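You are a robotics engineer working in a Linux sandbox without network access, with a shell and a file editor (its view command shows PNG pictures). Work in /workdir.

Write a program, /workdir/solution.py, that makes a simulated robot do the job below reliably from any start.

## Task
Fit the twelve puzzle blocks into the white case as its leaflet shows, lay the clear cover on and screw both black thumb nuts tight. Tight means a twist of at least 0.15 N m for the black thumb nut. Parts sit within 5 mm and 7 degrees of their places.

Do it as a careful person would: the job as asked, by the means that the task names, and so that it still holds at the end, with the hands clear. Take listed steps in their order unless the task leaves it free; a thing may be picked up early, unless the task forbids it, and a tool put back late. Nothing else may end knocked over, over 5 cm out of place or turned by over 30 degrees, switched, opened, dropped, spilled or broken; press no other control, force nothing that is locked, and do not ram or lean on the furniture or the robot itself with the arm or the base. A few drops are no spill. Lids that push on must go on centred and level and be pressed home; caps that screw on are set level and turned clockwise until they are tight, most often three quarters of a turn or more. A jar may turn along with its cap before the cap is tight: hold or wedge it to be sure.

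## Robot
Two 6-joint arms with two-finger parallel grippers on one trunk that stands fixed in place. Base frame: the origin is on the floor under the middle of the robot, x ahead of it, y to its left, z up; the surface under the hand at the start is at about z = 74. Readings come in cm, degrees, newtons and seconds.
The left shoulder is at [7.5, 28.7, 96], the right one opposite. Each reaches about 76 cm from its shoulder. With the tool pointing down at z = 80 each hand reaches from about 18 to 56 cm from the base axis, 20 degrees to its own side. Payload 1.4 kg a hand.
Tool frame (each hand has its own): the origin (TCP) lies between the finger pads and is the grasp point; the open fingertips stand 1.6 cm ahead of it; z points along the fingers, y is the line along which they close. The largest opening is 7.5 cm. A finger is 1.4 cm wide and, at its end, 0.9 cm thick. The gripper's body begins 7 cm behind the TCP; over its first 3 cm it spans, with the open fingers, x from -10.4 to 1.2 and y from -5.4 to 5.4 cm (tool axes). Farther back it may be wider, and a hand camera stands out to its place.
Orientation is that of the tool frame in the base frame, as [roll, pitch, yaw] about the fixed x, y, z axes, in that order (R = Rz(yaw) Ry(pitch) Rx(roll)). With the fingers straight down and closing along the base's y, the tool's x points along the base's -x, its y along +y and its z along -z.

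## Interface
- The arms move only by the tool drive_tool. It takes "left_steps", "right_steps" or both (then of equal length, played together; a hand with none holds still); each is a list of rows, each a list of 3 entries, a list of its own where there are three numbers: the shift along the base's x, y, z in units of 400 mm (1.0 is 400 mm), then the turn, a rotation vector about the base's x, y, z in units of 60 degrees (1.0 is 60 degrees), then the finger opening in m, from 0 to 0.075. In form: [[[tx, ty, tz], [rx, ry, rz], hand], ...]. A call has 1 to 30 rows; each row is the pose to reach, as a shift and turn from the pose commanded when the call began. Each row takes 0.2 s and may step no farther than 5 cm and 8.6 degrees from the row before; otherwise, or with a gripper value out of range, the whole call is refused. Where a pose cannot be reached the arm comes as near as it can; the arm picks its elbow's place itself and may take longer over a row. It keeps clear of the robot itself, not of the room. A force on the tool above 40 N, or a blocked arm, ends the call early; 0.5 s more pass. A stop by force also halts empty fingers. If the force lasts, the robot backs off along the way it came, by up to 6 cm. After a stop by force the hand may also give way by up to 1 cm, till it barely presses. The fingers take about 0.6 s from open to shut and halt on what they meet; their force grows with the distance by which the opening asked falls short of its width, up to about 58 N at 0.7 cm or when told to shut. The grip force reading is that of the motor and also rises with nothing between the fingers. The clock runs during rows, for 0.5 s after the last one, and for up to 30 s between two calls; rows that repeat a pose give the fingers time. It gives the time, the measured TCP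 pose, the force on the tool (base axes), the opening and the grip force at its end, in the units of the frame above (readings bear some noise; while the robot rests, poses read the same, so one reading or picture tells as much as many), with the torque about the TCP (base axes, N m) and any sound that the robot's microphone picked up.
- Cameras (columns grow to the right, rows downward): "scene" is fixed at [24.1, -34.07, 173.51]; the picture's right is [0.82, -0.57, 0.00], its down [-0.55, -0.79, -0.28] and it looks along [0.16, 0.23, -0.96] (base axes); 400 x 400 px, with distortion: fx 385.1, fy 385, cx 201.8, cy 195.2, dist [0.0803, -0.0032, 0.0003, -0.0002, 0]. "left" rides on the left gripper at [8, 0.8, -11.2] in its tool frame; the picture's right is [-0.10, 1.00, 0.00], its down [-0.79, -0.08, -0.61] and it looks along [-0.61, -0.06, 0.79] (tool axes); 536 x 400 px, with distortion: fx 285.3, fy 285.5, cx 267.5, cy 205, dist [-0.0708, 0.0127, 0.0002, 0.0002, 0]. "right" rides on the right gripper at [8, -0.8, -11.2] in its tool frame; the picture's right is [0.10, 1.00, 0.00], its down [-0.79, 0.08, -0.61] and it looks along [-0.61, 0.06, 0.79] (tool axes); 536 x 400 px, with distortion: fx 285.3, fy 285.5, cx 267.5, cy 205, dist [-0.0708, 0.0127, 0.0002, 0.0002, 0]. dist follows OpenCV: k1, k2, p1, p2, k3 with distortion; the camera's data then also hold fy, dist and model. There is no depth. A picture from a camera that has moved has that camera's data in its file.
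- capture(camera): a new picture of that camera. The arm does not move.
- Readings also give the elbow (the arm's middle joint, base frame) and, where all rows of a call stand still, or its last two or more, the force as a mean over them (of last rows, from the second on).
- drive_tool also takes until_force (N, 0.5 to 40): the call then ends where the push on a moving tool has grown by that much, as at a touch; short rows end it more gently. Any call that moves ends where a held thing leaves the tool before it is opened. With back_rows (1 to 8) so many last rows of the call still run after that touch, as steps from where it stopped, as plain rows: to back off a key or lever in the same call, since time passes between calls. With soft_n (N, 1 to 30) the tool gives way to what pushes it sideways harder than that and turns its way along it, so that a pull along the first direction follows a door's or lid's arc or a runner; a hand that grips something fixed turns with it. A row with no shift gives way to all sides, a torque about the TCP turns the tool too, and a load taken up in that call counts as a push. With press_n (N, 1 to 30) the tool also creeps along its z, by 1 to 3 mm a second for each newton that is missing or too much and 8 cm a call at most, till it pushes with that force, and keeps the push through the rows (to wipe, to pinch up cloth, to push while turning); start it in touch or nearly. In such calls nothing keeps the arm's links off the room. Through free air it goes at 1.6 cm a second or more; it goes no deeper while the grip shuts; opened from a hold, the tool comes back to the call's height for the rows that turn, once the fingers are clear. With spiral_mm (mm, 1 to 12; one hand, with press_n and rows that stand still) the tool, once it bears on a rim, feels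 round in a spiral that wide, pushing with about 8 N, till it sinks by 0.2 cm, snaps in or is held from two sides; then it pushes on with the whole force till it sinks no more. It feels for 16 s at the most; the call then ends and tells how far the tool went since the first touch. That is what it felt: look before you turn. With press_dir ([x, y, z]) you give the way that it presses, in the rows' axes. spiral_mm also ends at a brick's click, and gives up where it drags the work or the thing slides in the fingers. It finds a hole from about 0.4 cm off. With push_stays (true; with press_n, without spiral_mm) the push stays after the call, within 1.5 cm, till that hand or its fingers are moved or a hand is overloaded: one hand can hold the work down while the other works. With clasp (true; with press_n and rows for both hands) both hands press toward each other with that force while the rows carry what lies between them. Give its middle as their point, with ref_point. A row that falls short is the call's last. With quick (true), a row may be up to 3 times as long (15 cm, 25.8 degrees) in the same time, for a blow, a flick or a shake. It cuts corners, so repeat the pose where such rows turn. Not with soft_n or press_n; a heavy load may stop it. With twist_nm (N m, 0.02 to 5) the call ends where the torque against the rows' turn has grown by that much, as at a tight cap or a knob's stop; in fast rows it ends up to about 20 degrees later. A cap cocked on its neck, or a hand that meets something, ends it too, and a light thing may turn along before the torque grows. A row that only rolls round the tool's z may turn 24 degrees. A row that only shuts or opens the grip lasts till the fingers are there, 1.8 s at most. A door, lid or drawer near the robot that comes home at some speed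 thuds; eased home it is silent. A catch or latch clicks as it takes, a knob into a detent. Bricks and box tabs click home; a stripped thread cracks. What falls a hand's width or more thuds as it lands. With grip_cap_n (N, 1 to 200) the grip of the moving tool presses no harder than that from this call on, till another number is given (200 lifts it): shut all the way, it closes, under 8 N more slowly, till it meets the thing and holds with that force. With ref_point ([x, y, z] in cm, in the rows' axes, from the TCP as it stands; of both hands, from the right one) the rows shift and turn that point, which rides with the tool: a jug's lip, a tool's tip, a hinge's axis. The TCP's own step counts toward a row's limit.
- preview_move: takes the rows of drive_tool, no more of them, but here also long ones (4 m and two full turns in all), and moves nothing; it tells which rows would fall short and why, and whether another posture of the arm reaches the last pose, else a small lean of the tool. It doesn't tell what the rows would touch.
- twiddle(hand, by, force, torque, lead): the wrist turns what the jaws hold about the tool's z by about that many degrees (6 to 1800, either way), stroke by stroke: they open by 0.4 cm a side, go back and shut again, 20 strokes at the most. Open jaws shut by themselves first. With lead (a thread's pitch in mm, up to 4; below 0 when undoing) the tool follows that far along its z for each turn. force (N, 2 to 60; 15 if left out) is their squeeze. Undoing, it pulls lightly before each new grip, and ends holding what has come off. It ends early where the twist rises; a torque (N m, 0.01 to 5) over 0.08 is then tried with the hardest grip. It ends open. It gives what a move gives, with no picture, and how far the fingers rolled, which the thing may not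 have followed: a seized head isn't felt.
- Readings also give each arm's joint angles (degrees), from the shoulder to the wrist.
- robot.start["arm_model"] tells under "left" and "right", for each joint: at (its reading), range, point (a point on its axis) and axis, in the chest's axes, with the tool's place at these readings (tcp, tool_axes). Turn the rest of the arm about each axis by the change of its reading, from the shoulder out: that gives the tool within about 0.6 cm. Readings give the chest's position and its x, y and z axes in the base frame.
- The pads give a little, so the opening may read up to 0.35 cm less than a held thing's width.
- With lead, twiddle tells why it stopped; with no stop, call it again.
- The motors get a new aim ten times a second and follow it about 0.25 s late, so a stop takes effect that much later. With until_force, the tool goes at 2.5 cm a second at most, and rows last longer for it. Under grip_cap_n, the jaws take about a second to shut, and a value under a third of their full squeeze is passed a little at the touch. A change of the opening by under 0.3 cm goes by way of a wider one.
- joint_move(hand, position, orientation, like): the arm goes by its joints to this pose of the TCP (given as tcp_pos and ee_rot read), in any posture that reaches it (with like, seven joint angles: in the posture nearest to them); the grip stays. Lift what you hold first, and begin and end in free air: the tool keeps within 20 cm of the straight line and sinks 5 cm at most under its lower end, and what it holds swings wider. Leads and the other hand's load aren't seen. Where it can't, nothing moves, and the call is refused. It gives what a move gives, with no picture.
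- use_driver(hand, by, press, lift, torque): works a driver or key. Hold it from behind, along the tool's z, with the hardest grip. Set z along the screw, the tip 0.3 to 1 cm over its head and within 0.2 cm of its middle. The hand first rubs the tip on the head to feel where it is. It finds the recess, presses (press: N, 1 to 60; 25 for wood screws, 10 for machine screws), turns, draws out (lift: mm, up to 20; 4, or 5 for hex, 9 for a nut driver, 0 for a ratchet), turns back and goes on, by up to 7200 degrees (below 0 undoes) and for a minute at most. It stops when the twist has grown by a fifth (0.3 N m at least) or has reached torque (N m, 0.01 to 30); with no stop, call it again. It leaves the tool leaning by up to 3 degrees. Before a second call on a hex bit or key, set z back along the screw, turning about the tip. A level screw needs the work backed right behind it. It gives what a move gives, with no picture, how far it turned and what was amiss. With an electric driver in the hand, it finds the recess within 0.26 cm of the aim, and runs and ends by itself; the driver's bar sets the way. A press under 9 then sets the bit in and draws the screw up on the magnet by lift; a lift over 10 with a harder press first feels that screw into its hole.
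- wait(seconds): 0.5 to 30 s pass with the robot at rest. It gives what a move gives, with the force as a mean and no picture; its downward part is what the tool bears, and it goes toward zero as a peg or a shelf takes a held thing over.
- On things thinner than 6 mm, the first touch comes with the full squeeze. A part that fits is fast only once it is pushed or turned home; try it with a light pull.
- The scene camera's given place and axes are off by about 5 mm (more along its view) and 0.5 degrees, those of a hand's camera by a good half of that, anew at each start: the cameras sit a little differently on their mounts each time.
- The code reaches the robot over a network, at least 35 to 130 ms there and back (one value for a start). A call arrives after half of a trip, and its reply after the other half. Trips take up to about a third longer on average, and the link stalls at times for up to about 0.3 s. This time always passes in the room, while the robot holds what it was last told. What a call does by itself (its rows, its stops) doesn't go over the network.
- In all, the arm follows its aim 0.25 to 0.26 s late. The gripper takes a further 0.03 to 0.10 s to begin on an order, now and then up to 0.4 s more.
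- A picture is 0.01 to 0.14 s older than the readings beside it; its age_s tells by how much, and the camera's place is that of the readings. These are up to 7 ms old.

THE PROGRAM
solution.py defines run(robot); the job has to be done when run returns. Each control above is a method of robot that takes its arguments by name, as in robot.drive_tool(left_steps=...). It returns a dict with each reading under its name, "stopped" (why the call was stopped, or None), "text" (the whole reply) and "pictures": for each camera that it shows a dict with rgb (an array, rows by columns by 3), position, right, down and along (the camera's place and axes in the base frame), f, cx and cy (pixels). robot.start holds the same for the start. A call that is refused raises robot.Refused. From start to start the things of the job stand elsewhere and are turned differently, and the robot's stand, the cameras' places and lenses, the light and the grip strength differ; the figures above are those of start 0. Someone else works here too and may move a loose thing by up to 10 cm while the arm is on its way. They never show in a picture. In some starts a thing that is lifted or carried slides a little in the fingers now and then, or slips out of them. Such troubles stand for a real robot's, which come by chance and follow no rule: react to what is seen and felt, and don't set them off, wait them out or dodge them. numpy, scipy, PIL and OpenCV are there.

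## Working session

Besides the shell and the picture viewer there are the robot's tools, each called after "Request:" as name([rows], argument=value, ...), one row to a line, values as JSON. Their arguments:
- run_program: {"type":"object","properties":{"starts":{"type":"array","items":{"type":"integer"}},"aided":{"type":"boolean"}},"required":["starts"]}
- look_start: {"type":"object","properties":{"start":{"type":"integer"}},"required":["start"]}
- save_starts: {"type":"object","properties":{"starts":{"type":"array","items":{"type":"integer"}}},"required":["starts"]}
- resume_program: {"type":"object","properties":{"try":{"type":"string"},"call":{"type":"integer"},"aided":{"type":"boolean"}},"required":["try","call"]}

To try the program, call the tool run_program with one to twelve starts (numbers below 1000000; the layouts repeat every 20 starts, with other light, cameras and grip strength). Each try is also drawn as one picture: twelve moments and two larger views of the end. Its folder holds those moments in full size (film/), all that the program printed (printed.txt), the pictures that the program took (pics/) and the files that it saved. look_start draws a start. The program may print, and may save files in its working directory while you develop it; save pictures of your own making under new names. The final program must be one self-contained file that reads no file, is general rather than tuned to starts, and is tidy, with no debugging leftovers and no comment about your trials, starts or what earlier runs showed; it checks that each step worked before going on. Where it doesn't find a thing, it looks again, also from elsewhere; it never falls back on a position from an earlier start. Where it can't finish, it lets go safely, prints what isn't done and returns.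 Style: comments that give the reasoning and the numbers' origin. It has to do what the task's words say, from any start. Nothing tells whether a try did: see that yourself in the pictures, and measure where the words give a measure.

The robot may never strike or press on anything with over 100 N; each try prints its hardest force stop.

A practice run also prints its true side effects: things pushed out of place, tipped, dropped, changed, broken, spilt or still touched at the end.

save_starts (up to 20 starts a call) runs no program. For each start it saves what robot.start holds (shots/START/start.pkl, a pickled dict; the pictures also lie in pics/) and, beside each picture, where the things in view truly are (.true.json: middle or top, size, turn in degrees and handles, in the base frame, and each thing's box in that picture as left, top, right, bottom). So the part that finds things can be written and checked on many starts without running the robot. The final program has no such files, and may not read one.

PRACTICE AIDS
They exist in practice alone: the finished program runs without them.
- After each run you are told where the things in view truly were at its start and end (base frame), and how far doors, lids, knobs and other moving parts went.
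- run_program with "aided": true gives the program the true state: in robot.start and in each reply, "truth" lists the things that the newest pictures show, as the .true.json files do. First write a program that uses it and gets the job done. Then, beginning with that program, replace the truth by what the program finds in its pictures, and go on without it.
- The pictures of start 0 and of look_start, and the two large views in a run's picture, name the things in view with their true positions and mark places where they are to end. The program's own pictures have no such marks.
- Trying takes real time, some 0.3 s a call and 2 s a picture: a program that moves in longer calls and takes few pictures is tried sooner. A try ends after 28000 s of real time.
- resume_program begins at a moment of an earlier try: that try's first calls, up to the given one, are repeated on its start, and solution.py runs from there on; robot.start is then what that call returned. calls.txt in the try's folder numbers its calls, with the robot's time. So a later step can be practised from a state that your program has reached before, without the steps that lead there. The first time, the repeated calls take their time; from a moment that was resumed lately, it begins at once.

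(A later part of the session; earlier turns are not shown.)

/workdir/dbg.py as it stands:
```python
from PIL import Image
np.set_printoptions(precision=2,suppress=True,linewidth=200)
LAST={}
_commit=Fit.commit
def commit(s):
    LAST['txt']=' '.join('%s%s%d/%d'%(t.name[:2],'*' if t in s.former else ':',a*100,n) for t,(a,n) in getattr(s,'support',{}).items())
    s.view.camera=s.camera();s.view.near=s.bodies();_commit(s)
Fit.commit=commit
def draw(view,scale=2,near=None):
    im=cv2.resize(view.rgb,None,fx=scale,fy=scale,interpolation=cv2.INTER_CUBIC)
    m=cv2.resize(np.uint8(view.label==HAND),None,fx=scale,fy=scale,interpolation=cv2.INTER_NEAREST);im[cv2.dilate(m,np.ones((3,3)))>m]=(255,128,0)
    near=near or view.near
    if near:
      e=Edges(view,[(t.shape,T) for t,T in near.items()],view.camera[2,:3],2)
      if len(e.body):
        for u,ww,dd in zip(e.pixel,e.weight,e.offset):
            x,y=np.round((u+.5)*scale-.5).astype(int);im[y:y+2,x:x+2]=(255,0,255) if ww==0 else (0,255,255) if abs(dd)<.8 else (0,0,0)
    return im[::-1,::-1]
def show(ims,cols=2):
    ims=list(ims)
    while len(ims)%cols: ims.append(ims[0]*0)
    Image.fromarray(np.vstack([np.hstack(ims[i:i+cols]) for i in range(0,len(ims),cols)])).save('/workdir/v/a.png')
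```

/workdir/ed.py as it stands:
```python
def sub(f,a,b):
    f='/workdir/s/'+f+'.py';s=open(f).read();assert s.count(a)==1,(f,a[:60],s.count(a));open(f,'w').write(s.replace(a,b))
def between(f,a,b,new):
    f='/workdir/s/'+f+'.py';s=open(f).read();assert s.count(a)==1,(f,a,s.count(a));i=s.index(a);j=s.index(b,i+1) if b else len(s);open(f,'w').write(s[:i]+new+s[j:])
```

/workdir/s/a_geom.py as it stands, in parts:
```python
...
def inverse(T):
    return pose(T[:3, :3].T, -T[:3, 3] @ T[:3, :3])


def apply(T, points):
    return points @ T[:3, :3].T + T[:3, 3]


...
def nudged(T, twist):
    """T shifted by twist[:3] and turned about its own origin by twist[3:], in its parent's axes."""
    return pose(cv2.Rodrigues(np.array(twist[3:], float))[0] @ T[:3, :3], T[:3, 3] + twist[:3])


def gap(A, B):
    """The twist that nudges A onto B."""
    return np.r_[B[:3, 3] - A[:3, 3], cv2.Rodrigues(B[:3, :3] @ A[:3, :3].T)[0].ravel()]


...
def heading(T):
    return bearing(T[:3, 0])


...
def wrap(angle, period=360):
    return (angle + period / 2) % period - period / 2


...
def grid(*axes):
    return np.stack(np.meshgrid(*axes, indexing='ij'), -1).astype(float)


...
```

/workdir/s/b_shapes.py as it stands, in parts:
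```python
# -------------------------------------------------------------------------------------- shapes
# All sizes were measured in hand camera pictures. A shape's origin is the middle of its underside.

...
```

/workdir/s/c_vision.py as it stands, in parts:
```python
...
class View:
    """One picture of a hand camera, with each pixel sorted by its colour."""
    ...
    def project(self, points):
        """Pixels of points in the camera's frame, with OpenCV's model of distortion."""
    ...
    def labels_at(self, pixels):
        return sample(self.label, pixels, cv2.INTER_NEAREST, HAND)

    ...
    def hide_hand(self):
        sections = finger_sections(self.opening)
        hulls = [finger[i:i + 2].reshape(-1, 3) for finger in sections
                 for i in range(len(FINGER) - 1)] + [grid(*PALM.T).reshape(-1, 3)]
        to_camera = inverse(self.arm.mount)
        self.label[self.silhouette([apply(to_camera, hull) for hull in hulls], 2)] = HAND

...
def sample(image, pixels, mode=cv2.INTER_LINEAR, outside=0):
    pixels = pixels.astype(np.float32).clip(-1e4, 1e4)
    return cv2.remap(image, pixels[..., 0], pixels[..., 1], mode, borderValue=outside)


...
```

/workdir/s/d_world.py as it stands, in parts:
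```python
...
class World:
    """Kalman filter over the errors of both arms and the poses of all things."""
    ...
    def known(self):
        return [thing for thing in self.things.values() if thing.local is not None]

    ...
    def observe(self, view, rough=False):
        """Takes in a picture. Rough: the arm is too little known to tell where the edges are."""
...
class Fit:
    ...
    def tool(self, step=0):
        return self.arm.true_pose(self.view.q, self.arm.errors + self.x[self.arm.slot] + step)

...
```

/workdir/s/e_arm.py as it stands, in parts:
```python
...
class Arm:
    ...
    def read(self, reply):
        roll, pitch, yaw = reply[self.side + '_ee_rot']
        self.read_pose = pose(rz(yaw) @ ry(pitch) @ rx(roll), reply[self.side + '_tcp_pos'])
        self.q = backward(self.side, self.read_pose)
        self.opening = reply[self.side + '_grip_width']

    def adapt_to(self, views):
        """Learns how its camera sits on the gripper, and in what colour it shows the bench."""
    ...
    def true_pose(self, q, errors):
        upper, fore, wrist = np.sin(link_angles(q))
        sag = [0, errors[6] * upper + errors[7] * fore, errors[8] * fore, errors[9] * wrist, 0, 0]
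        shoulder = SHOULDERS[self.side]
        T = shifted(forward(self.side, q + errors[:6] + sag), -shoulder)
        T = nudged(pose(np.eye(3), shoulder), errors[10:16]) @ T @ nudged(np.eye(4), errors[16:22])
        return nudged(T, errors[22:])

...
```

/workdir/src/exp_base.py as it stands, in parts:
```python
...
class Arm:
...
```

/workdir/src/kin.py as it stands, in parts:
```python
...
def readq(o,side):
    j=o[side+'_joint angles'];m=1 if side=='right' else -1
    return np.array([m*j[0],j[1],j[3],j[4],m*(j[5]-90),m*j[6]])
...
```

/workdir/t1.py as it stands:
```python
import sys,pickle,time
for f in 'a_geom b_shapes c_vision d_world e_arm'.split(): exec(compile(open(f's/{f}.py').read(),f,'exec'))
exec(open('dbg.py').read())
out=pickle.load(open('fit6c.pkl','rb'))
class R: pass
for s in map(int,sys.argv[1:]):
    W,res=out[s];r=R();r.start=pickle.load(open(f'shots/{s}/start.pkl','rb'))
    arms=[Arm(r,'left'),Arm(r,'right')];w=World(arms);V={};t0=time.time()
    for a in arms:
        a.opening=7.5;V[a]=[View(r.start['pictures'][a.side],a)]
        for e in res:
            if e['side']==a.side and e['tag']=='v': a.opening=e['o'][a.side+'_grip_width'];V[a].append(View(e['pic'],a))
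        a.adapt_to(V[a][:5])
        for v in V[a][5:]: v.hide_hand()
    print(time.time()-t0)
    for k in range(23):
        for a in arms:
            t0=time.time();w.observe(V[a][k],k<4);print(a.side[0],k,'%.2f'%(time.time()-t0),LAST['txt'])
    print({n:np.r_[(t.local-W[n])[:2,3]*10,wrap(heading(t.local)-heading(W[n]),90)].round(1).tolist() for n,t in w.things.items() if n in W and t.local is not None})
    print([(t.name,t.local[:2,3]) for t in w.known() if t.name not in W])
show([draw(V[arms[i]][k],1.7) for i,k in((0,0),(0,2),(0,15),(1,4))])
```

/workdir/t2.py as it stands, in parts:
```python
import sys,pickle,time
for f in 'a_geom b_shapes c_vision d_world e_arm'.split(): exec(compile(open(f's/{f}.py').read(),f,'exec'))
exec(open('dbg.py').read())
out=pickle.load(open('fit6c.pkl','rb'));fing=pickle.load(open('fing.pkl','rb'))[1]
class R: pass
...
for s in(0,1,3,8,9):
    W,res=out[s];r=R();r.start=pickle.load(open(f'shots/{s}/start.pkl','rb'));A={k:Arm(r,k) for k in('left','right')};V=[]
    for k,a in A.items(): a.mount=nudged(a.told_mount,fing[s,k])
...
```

```bash
cd /workdir; cat > t1b.py <<'E'
exec(open('t1.py').read().split("    for k in range(23)")[0])
_s=Fit.solve
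def solve(s,near,body,place,normal,offset,weight,scale):
    r=_s(s,near,body,place,normal,offset,weight,scale);m=weight>0
    print('  sc',scale,len(near),m.sum(),'%.2f %.2f'%(np.median(np.abs(offset[m])),np.median(np.abs(r[m]))),gap(s.view.arm.true_pose(s.view.q,s.view.arm.errors),s.tool())*[1,1,1,57,57,57]);return r
Fit.solve=solve
for a,k in((arms[0],0),(arms[0],1)):
    v=V[a][k];w.observe(v,True);print(LAST['txt'],a.errors[:6])
    print({n:np.r_[(t.local-W[n])[:2,3]*10,wrap(heading(t.local)-heading(W[n]),90)].round(1).tolist() for n,t in w.things.items() if n in W and t.local is not None})
E
OMP_NUM_THREADS=1 python3 t1b.py 0
```

```text
2.0191681385040283
  sc 80 10 160 0.00 0.00 [0. 0. 0. 0. 0. 0.]
  sc 30 10 160 0.00 0.00 [0. 0. 0. 0. 0. 0.]
  sc 12 10 160 0.00 0.00 [0. 0. 0. 0. 0. 0.]
  sc 10 10 402 0.57 0.24 [ 0.11  0.02 -0.05 -0.04  0.04  0.14]
  sc 7 10 401 0.40 0.21 [ 0.1  -0.    0.03 -0.23  0.05  0.12]
  sc 5 10 403 0.54 0.18 [ 0.11  0.12 -0.03 -0.14  0.24  0.13]
  sc 3 10 400 0.47 0.15 [ 0.2   0.14  0.11 -0.56  0.23  0.25]
  sc 2 10 398 0.76 0.13 [ 0.19  0.28 -0.   -0.41  0.56  0.19]
  sc 2 10 398 0.13 0.13 [ 0.19  0.27 -0.   -0.41  0.56  0.19]
I*100/28 Z*100/16 F*100/15 T*100/17 U*100/17 N*88/18 W*100/21 ca*89/149 fi*100/21 se*100/17 [ 0.42 -0.07  0.04  0.06 -0.12  0.24]
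{'I': [12.9, 2.1, -2.0], 'Z': [14.4, -6.5, -2.6], 'F': [-3.9, 1.3, -2.9], 'T': [12.7, 0.4, -1.4], 'U': [-8.0, 2.7, -1.8], 'N': [-6.9, 6.6, -3.1], 'W': [17.0, 2.0, -1.4], 'case': [5.5, -0.5, -2.3]}
  sc 80 3 48 5.13 1.49 [ 1.26  0.14  0.31  0.1  -2.05  1.72]
  sc 30 3 48 8.90 3.51 [ 0.29 -1.29 -0.04  0.76 -1.62 -1.63]
  sc 12 3 48 7.89 1.57 [-0.14  0.27 -0.77  1.46  1.11  0.39]
  sc 10 7 297 5.70 1.93 [-0.08 -0.84  0.    0.23 -0.77 -1.41]
  sc 7 7 499 3.57 1.26 [-0.12 -0.07  0.07 -0.06 -0.37 -0.39]
  sc 5 7 375 1.42 0.61 [-0.05 -0.54  0.43 -0.95 -0.71 -1.2 ]
  sc 3 7 336 1.99 0.47 [-0.38 -0.14  0.3  -1.04  0.19 -0.8 ]
  sc 2 7 272 1.47 0.37 [-0.11  0.12  0.39 -1.11 -0.33 -0.2 ]
  sc 2 7 52 0.62 0.36 [ 0.96  0.85  0.12 -0.15 -0.58  2.56]
I:10/46 Z:100/26 T:33/54 ca:31/396 fi:100/10 se:18/37 [ 2.03 -0.17 -0.4   0.1  -0.73 -0.69]
{'I': [17.3, 2.5, -2.0], 'Z': [17.1, -6.2, -3.2], 'F': [0.3, 1.5, -2.8], 'T': [16.9, 0.7, -1.4], 'U': [-3.8, 2.6, -1.8], 'N': [-2.7, 6.5, -3.1], 'W': [21.2, 2.3, -1.5], 'case': [9.7, 0.0, -2.3]}
```

```bash
cd /workdir; python3 - <<'E'
from ed import *
sub('a_geom','''    return np.r_[B[:3, 3] - A[:3, 3], cv2.Rodrigues(B[:3, :3] @ A[:3, :3].T)[0].ravel()]''','''    R = B[:3, :3] @ A[:3, :3].T
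    # OpenCV rounds the tiniest turns to nothing; for those the skew part is exact enough.
    turn = (R - R.T)[[2, 0, 1], [1, 2, 0]] / 2 if R.trace() > 2.9999 else cv2.Rodrigues(R)[0].ravel()
    return np.concatenate([B[:3, 3] - A[:3, 3], turn])''')
E
OMP_NUM_THREADS=1 python3 t1.py 0 | cut -c1-330 | awk 'NR<16 || NR>40'
```

```text
2.0349838733673096
l 0 2.94 I*100/28 Z*100/16 F*100/15 T*100/17 U*100/17 N*88/18 W*100/21 ca*91/148 fi*100/21 se*100/14
r 0 2.66 Y*100/18 L*100/21 Z:100/16 F:100/24 N:96/30 ca:98/181 fi:100/22
l 1 1.23 I:100/45 Z:100/27 T:98/57 ca:79/378 fi:100/11 se:100/33
r 1 0.65 Z:100/32 ca:96/333 fi:79/24 se:100/23
l 2 2.03 I:100/26 Z:100/13 T:100/18 ca:91/269 se:70/31
r 2 0.34 
l 3 1.25 Y:100/16 L:85/14 Z:100/53 F:100/12 N:76/26 ca:93/322
r 3 0.94 Y:100/20 L:100/24 Z:96/26 F:100/39 ca:80/380 fi:80/25
l 4 0.60 I:100/64 Y:100/10 T:95/44 ca:75/279 co*100/120 se:72/36
r 4 0.58 I:100/11 P*100/24 Z:100/46 ca:84/302 co:100/69
l 5 0.24 Y:100/19 L:85/21 N:100/14 ca:92/278 co:100/143 se:58/24
r 5 0.23 Z:100/52 F:100/22 U:100/12 ca:99/421 co:88/59
l 6 0.34 Y:100/16 Z:100/32 ca:93/346 co:100/119
r 6 0.23 I:86/15 Z:100/21 T:100/27 ca:98/279 co:95/159
r 19 0.24 I:100/14 V:100/58 Y:100/25 L:100/56 F:95/60 W:100/15 ca:100/113 co:100/59 se:91/24
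l 20 0.27 I:100/50 V:93/16 Y:100/13 L:83/18 Z:100/49 T:100/39 W:100/48 ca:96/102 co:89/114 se:92/25
r 20 0.24 V:86/37 Y:100/17 L:96/26 F:100/73 U:97/43 ca:92/78 co:99/125
l 21 0.31 I:100/62 P:100/49 X:100/24 F:100/10 T:96/62 N:100/15 ca:88/194 co:96/25 fi:95/20 se:100/32
r 21 0.22 V:97/42 Y:100/21 L:97/36 Z:100/23 F:100/51 U:100/30 ca:97/168 co:100/109 fi:81/22
l 22 0.43 I:47/61 P:100/20 Z:100/43 T:97/74 W:100/65 ca:99/184 co:100/63
r 22 0.25 V:100/51 Y:98/53 L:97/39 F:98/56 U:93/31 N:100/46
{'I': [-2.4, -2.0, -0.1], 'P': [-2.4, -2.5, -0.2], 'V': [-3.4, -2.4, -0.0], 'Y': [-3.2, -2.5, 0.0], 'X': [-2.5, -2.9, 0.1], 'L': [-3.1, -2.8, 0.0], 'Z': [-2.6, -2.5, -0.1], 'F': [-3.4, -2.3, -0.0], 'T': [-2.5, -2.2, -0.1], 'U': [-3.5, -2.6, -0.0], 'N': [-3.6, -2.4, -0.2], 'W': [-2.5, -2.2, -0.1], 'case': [-3.0, -2.1, -0.2]}
[('cover', array([56.24, -6.25])), ('first nut', array([59.68, 18.94])), ('second nut', array([33.38, 10.54]))]
```

```bash
cd /workdir; cat > t1.py <<'E'
import sys,pickle,time
for f in 'a_geom b_shapes c_vision d_world e_arm'.split(): exec(compile(open(f's/{f}.py').read(),f,'exec'))
exec(open('dbg.py').read())
out=pickle.load(open('fit6c.pkl','rb'))
class R: pass
ims=[]
for s in map(int,sys.argv[1:]):
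    W,res=out[s];r=R();r.start=pickle.load(open(f'shots/{s}/start.pkl','rb'))
    arms=[Arm(r,'left'),Arm(r,'right')];w=World(arms);V={};t0=time.time()
    for a in arms:
        a.opening=7.5;V[a]=[View(r.start['pictures'][a.side],a)]
        for e in res:
            if e['side']==a.side and e['tag']=='v': a.opening=e['o'][a.side+'_grip_width'];V[a].append(View(e['pic'],a))
        a.adapt_to(V[a][:5])
        for v in V[a][5:]: v.hide_hand()
    o=''
    for k in range(23):
        for a in arms:
            if k>=len(V[a]): continue
            v=V[a][k];w.observe(v,k<4);bad=[x for x in LAST['txt'].split() if int(x.replace('*',':').split(':')[1].split('/')[0])<62]
            if bad: o+=' | %s%d %s'%(a.side[0],k,' '.join(bad))
            for t,T in v.near.items():
                if any(x.startswith(t.name[:2]+':') for x in bad) and k>3 and T[2,3]>5:
                    u=v.project(T[:3,3]);im=np.pad(draw(v,2),((150,150),(150,150),(0,0)));x,y=(2*(v.size-u)).clip(0,2*v.size).astype(int);ims.append(im[y:y+300,x:x+300])
    E=np.array([np.r_[(t.local-W[n])[:2,3]*10,wrap(heading(t.local)-heading(W[n]),90)] for n,t in w.things.items() if n in W and t.local is not None])
    print(s,'%.0fs'%(time.time()-t0),len(w.known()),len(E),E.mean(0),E.std(0),o)
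show(ims[::max(1,len(ims)//18)][:18],6)
E
OMP_NUM_THREADS=1 python3 t1.py 0 1 3 6 8 9 10 13
```

```text
0 22s 16 13 [-2.94 -2.42 -0.07] [0.43 0.25 0.09]  | l5 se:58/24 | l16 I:61/63 | l22 I:47/61
1 35s 16 13 [-6.67 -9.54 -1.02] [4.31 1.79 0.08]  | r12 se:54/11 | l14 se*59/22 | r14 co:50/55 | r17 W:0/16 | r21 co:59/22 | r22 W:0/13
3 32s 16 13 [-8.31  2.95  0.88] [3.32 1.78 0.1 ]  | l4 fi:50/22 | r5 fi:45/20 | r10 fi:27/11 | r14 I:25/20 | r21 V:59/32 | l22 L:0/13
6 24s 16 13 [-5.08 -2.15 -0.41] [2.36 0.95 0.15]  | r0 co*15/101 | l12 co:47/53 | l15 Y:50/14 | r20 W:0/10 | r22 W:12/16
8 26s 16 13 [-3.17 -2.35 -0.52] [2.37 0.92 0.08]  | l1 fi:57/33 | l2 V:50/12 fi:51/33 | r5 se*45/24 | r14 co:58/53 fi:47/23 | r16 co:0/12 | r18 I:44/27 | l21 fi:0/21 | r21 co:58/46 fi:0/21 | r22 I:0/12
9 29s 16 13 [0.42 7.75 1.37] [5.69 2.52 0.07]  | r3 L*61/21 | l20 P:50/20
10 28s 16 13 [-5.73 15.84  2.77] [11.24  4.28  0.13]  | r0 co*23/101 | r2 co:53/49 | r4 co*58/175 | r5 co:61/165 | r15 ca:52/91 se:57/21 | r20 co:40/37
13 21s 16 13 [-4.34  6.74  0.83] [3.47 1.3  0.1 ]  | r5 co:55/140 | l7 N:50/10 | r16 co:59/71 | r20 co:58/65
```

View /workdir/v/a.png

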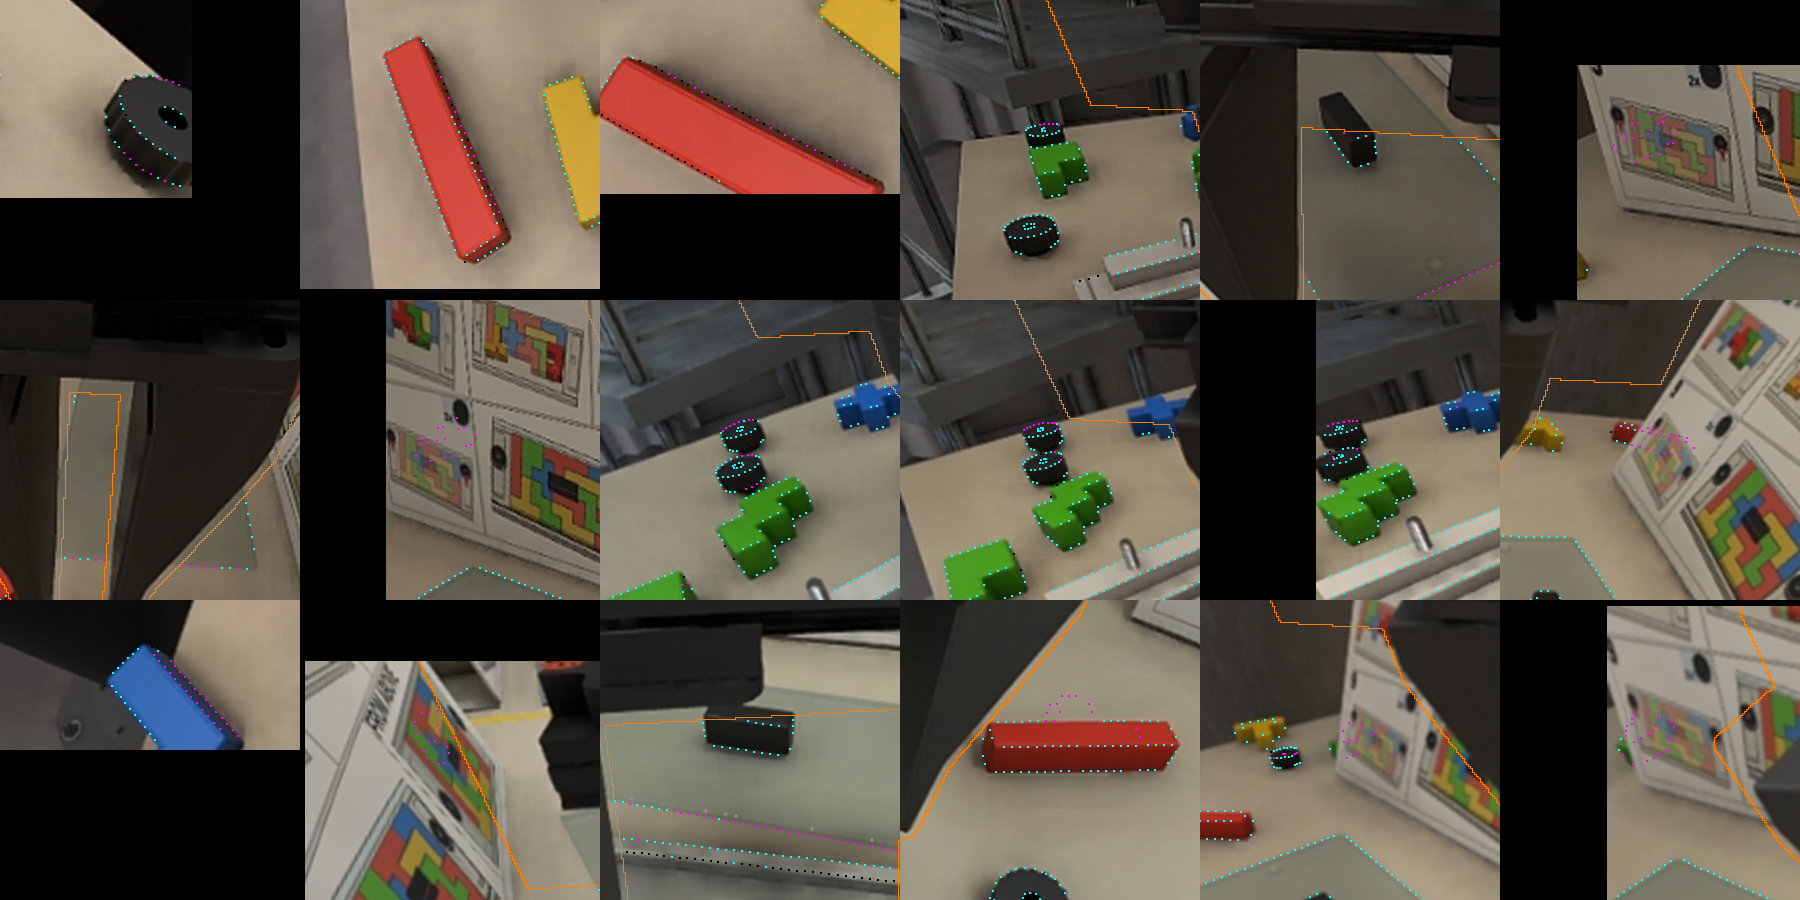

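```bash
cd /workdir; cat > t3.py <<'E'
import sys,pickle,time
for f in 'a_geom b_shapes c_vision d_world e_arm'.split(): exec(compile(open(f's/{f}.py').read(),f,'exec'))
exec(open('dbg.py').read())
from scipy.optimize import minimize
out=pickle.load(open('fit6c.pkl','rb'));fing=pickle.load(open('fing.pkl','rb'))[1]
class R: pass
ims=[]
for s in(0,6,13,9):
    W,res=out[s];r=R();r.start=pickle.load(open(f'shots/{s}/start.pkl','rb'));A={k:Arm(r,k) for k in('left','right')};V=[]
    for k,a in A.items(): a.mount=nudged(a.told_mount,fing[s,k])
    for e in res:
        if e['good']/e['n']<.5 or e['tag']!='v': continue
        a=A[e['side']];a.opening=e['o'][a.side+'_grip_width'];v=View(e['pic'],a);v.hide_hand();V.append((v,e['cam']))
    c=W['case'][:3,3]
    def stack(p,ys,hs):
        g=grid(hs,ys);P=np.stack([p[0]+g[...,0]*np.sin(np.radians(p[1]))+np.radians(p[2])*g[...,1],c[1]+g[...,1],74+g[...,0]*np.cos(np.radians(p[1]))],-1);S=[]
        for v,cam in V:
            C=apply(inverse(cam),P);u=v.project(C);a=sample(v.rgb,u).astype(float);a[(v.labels_at(u)==HAND)|(C[...,2]<3)]=np.nan;S.append(a)
        return np.array(S)
    def cost(p):
        S=stack(p,np.arange(-16,16,.3),np.arange(1,14,.3));S=S/(S.sum(-1,keepdims=True)+9);return np.nanmean(np.nanstd(S,0))
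    import warnings;warnings.simplefilter('ignore')
    p=min(([c[0]+x,l,0] for x in np.arange(21,29,1.) for l in(15,25,35)),key=cost);p=minimize(cost,p,method='Nelder-Mead',options=dict(maxfev=80,initial_simplex=np.r_[[p],p+np.diag([.5,3,1])])).x
    print(s,p,c)
    im=np.nan_to_num(np.nanmedian(stack(p,np.arange(30,-55,-.1),np.arange(34,-3,-.1)),0)).astype(np.uint8)
    im[::50,::3]=(255,0,0);im[::3,::50]=(255,0,0);im[340,::2]=(0,0,255);ims.append(im)
show(ims,2)
E
time OMP_NUM_THREADS=1 python3 t3.py; grep -h -i -A3 "blocked" runs/006_start6/printed.txt | head; python3 - <<'E'
exec(open('/workdir/src/kin.py').read())
import pickle
L=pickle.load(open('/workdir/runs/006_start6/log.pkl','rb'))
for e in L:
    if e['kind']=='move' and e['o']['stopped']: print(e['o']['stopped'],readq(e['o'],e['side']),e['o']['left_tcp_pos'],e['o']['left_ee_rot'],e['o']['left_elbow'],e['cmd'][:3,3])
E
```

```text
0 [63.87 17.9  -1.1 ] [42.37 -3.01 74.  ]
6 [54.46 17.74 -0.09] [ 29.51 -11.21  74.  ]
13 [64.43 17.97  0.03] [41.51  8.99 74.  ]
9 [54.42 18.16  0.01] [30.65 -0.4  74.  ]
real	1m5.638s
user	0m57.460s
sys	0m8.661s
```

View /workdir/v/a.png

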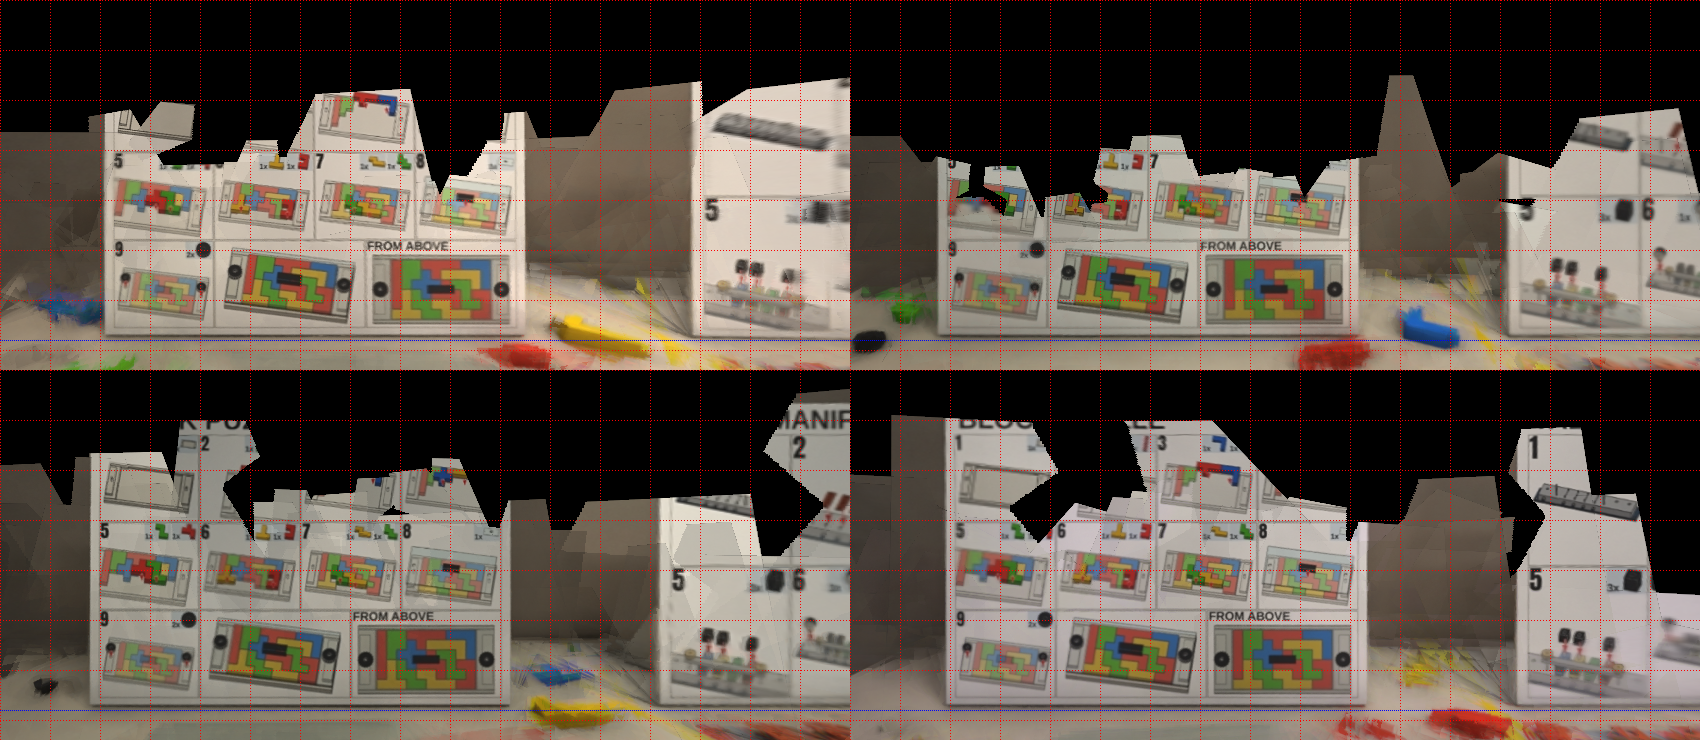

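```bash
cd /workdir; cat > t3b.py <<'E'
exec(open('t3.py').read().split("ims=[]")[0])
import warnings;warnings.simplefilter('ignore')
ims=[]
for s,x0,y0 in((0,63.9,-4.5),(6,54.5,-11.0),(9,54.4,-1.0)):
    W,res=out[s];r=R();r.start=pickle.load(open(f'shots/{s}/start.pkl','rb'));A={k:Arm(r,k) for k in('left','right')};V=[]
    for k,a in A.items(): a.mount=nudged(a.told_mount,fing[s,k])
    for e in res:
        if e['good']/e['n']<.45 or e['tag']!='v': continue
        a=A[e['side']];a.opening=e['o'][a.side+'_grip_width'];v=View(e['pic'],a);v.hide_hand();V.append((v,e['cam']))
    def stack(y,st):
        g=grid(np.arange(110,66,-st),np.arange(-55,25,st));P=np.stack([x0+g[...,1],g[...,0]*0+y0+y,g[...,0]],-1);S=[]
        for v,cam in V:
            C=apply(inverse(cam),P);u=v.project(C);a=sample(v.rgb,u).astype(float);a[(v.labels_at(u)==HAND)|(C[...,2]<3)|(a.max(-1)>125)]=np.nan;S.append(a)
        return np.array(S)
    cs=[]
    for y in np.arange(36,62,1.):
        S=stack(y,.4)[...,2];S=np.log(S+5);G=np.diff(S,axis=2);n=np.isfinite(G).sum(0);cs.append(np.nansum((np.nansum(G,0)**2-np.nansum(G*G,0)))/np.nansum(np.nansum(G*G,0)*(n-1).clip(0)))
    print(s,np.array(cs));y=36+np.argmax(cs);print(y)
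    im=(np.nan_to_num(np.nanmean(stack(y,.13),0))*2).clip(0,255).astype(np.uint8);ims.append(im)
show(ims,3)
E
time OMP_NUM_THREADS=1 python3 t3b.py; grep -h -i -m1 -A14 "STOP" runs/006_start6/printed.txt | head -20
```

```text
0 [ 0.03  0.04  0.04  0.01  0.02 -0.01 -0.    0.01  0.01  0.01  0.01  0.02  0.07  0.1   0.06  0.11  0.09  0.05  0.    0.   -0.02 -0.03  0.04  0.09  0.08  0.06]
51
6 [ 0.17  0.13  0.1   0.08  0.06  0.04  0.03  0.02  0.    0.02 -0.01 -0.01 -0.01  0.    0.01  0.04  0.06  0.03  0.03  0.02 -0.    0.03  0.01 -0.01 -0.    0.03]
36
9 [ 0.03  0.02  0.01  0.    0.01  0.   -0.01  0.   -0.01 -0.   -0.03  0.    0.01  0.03  0.06  0.09  0.16  0.13  0.04  0.04 -0.   -0.02 -0.03 -0.01 -0.02  0.03]
52
real	0m48.105s
user	0m43.084s
sys	0m3.033s
```

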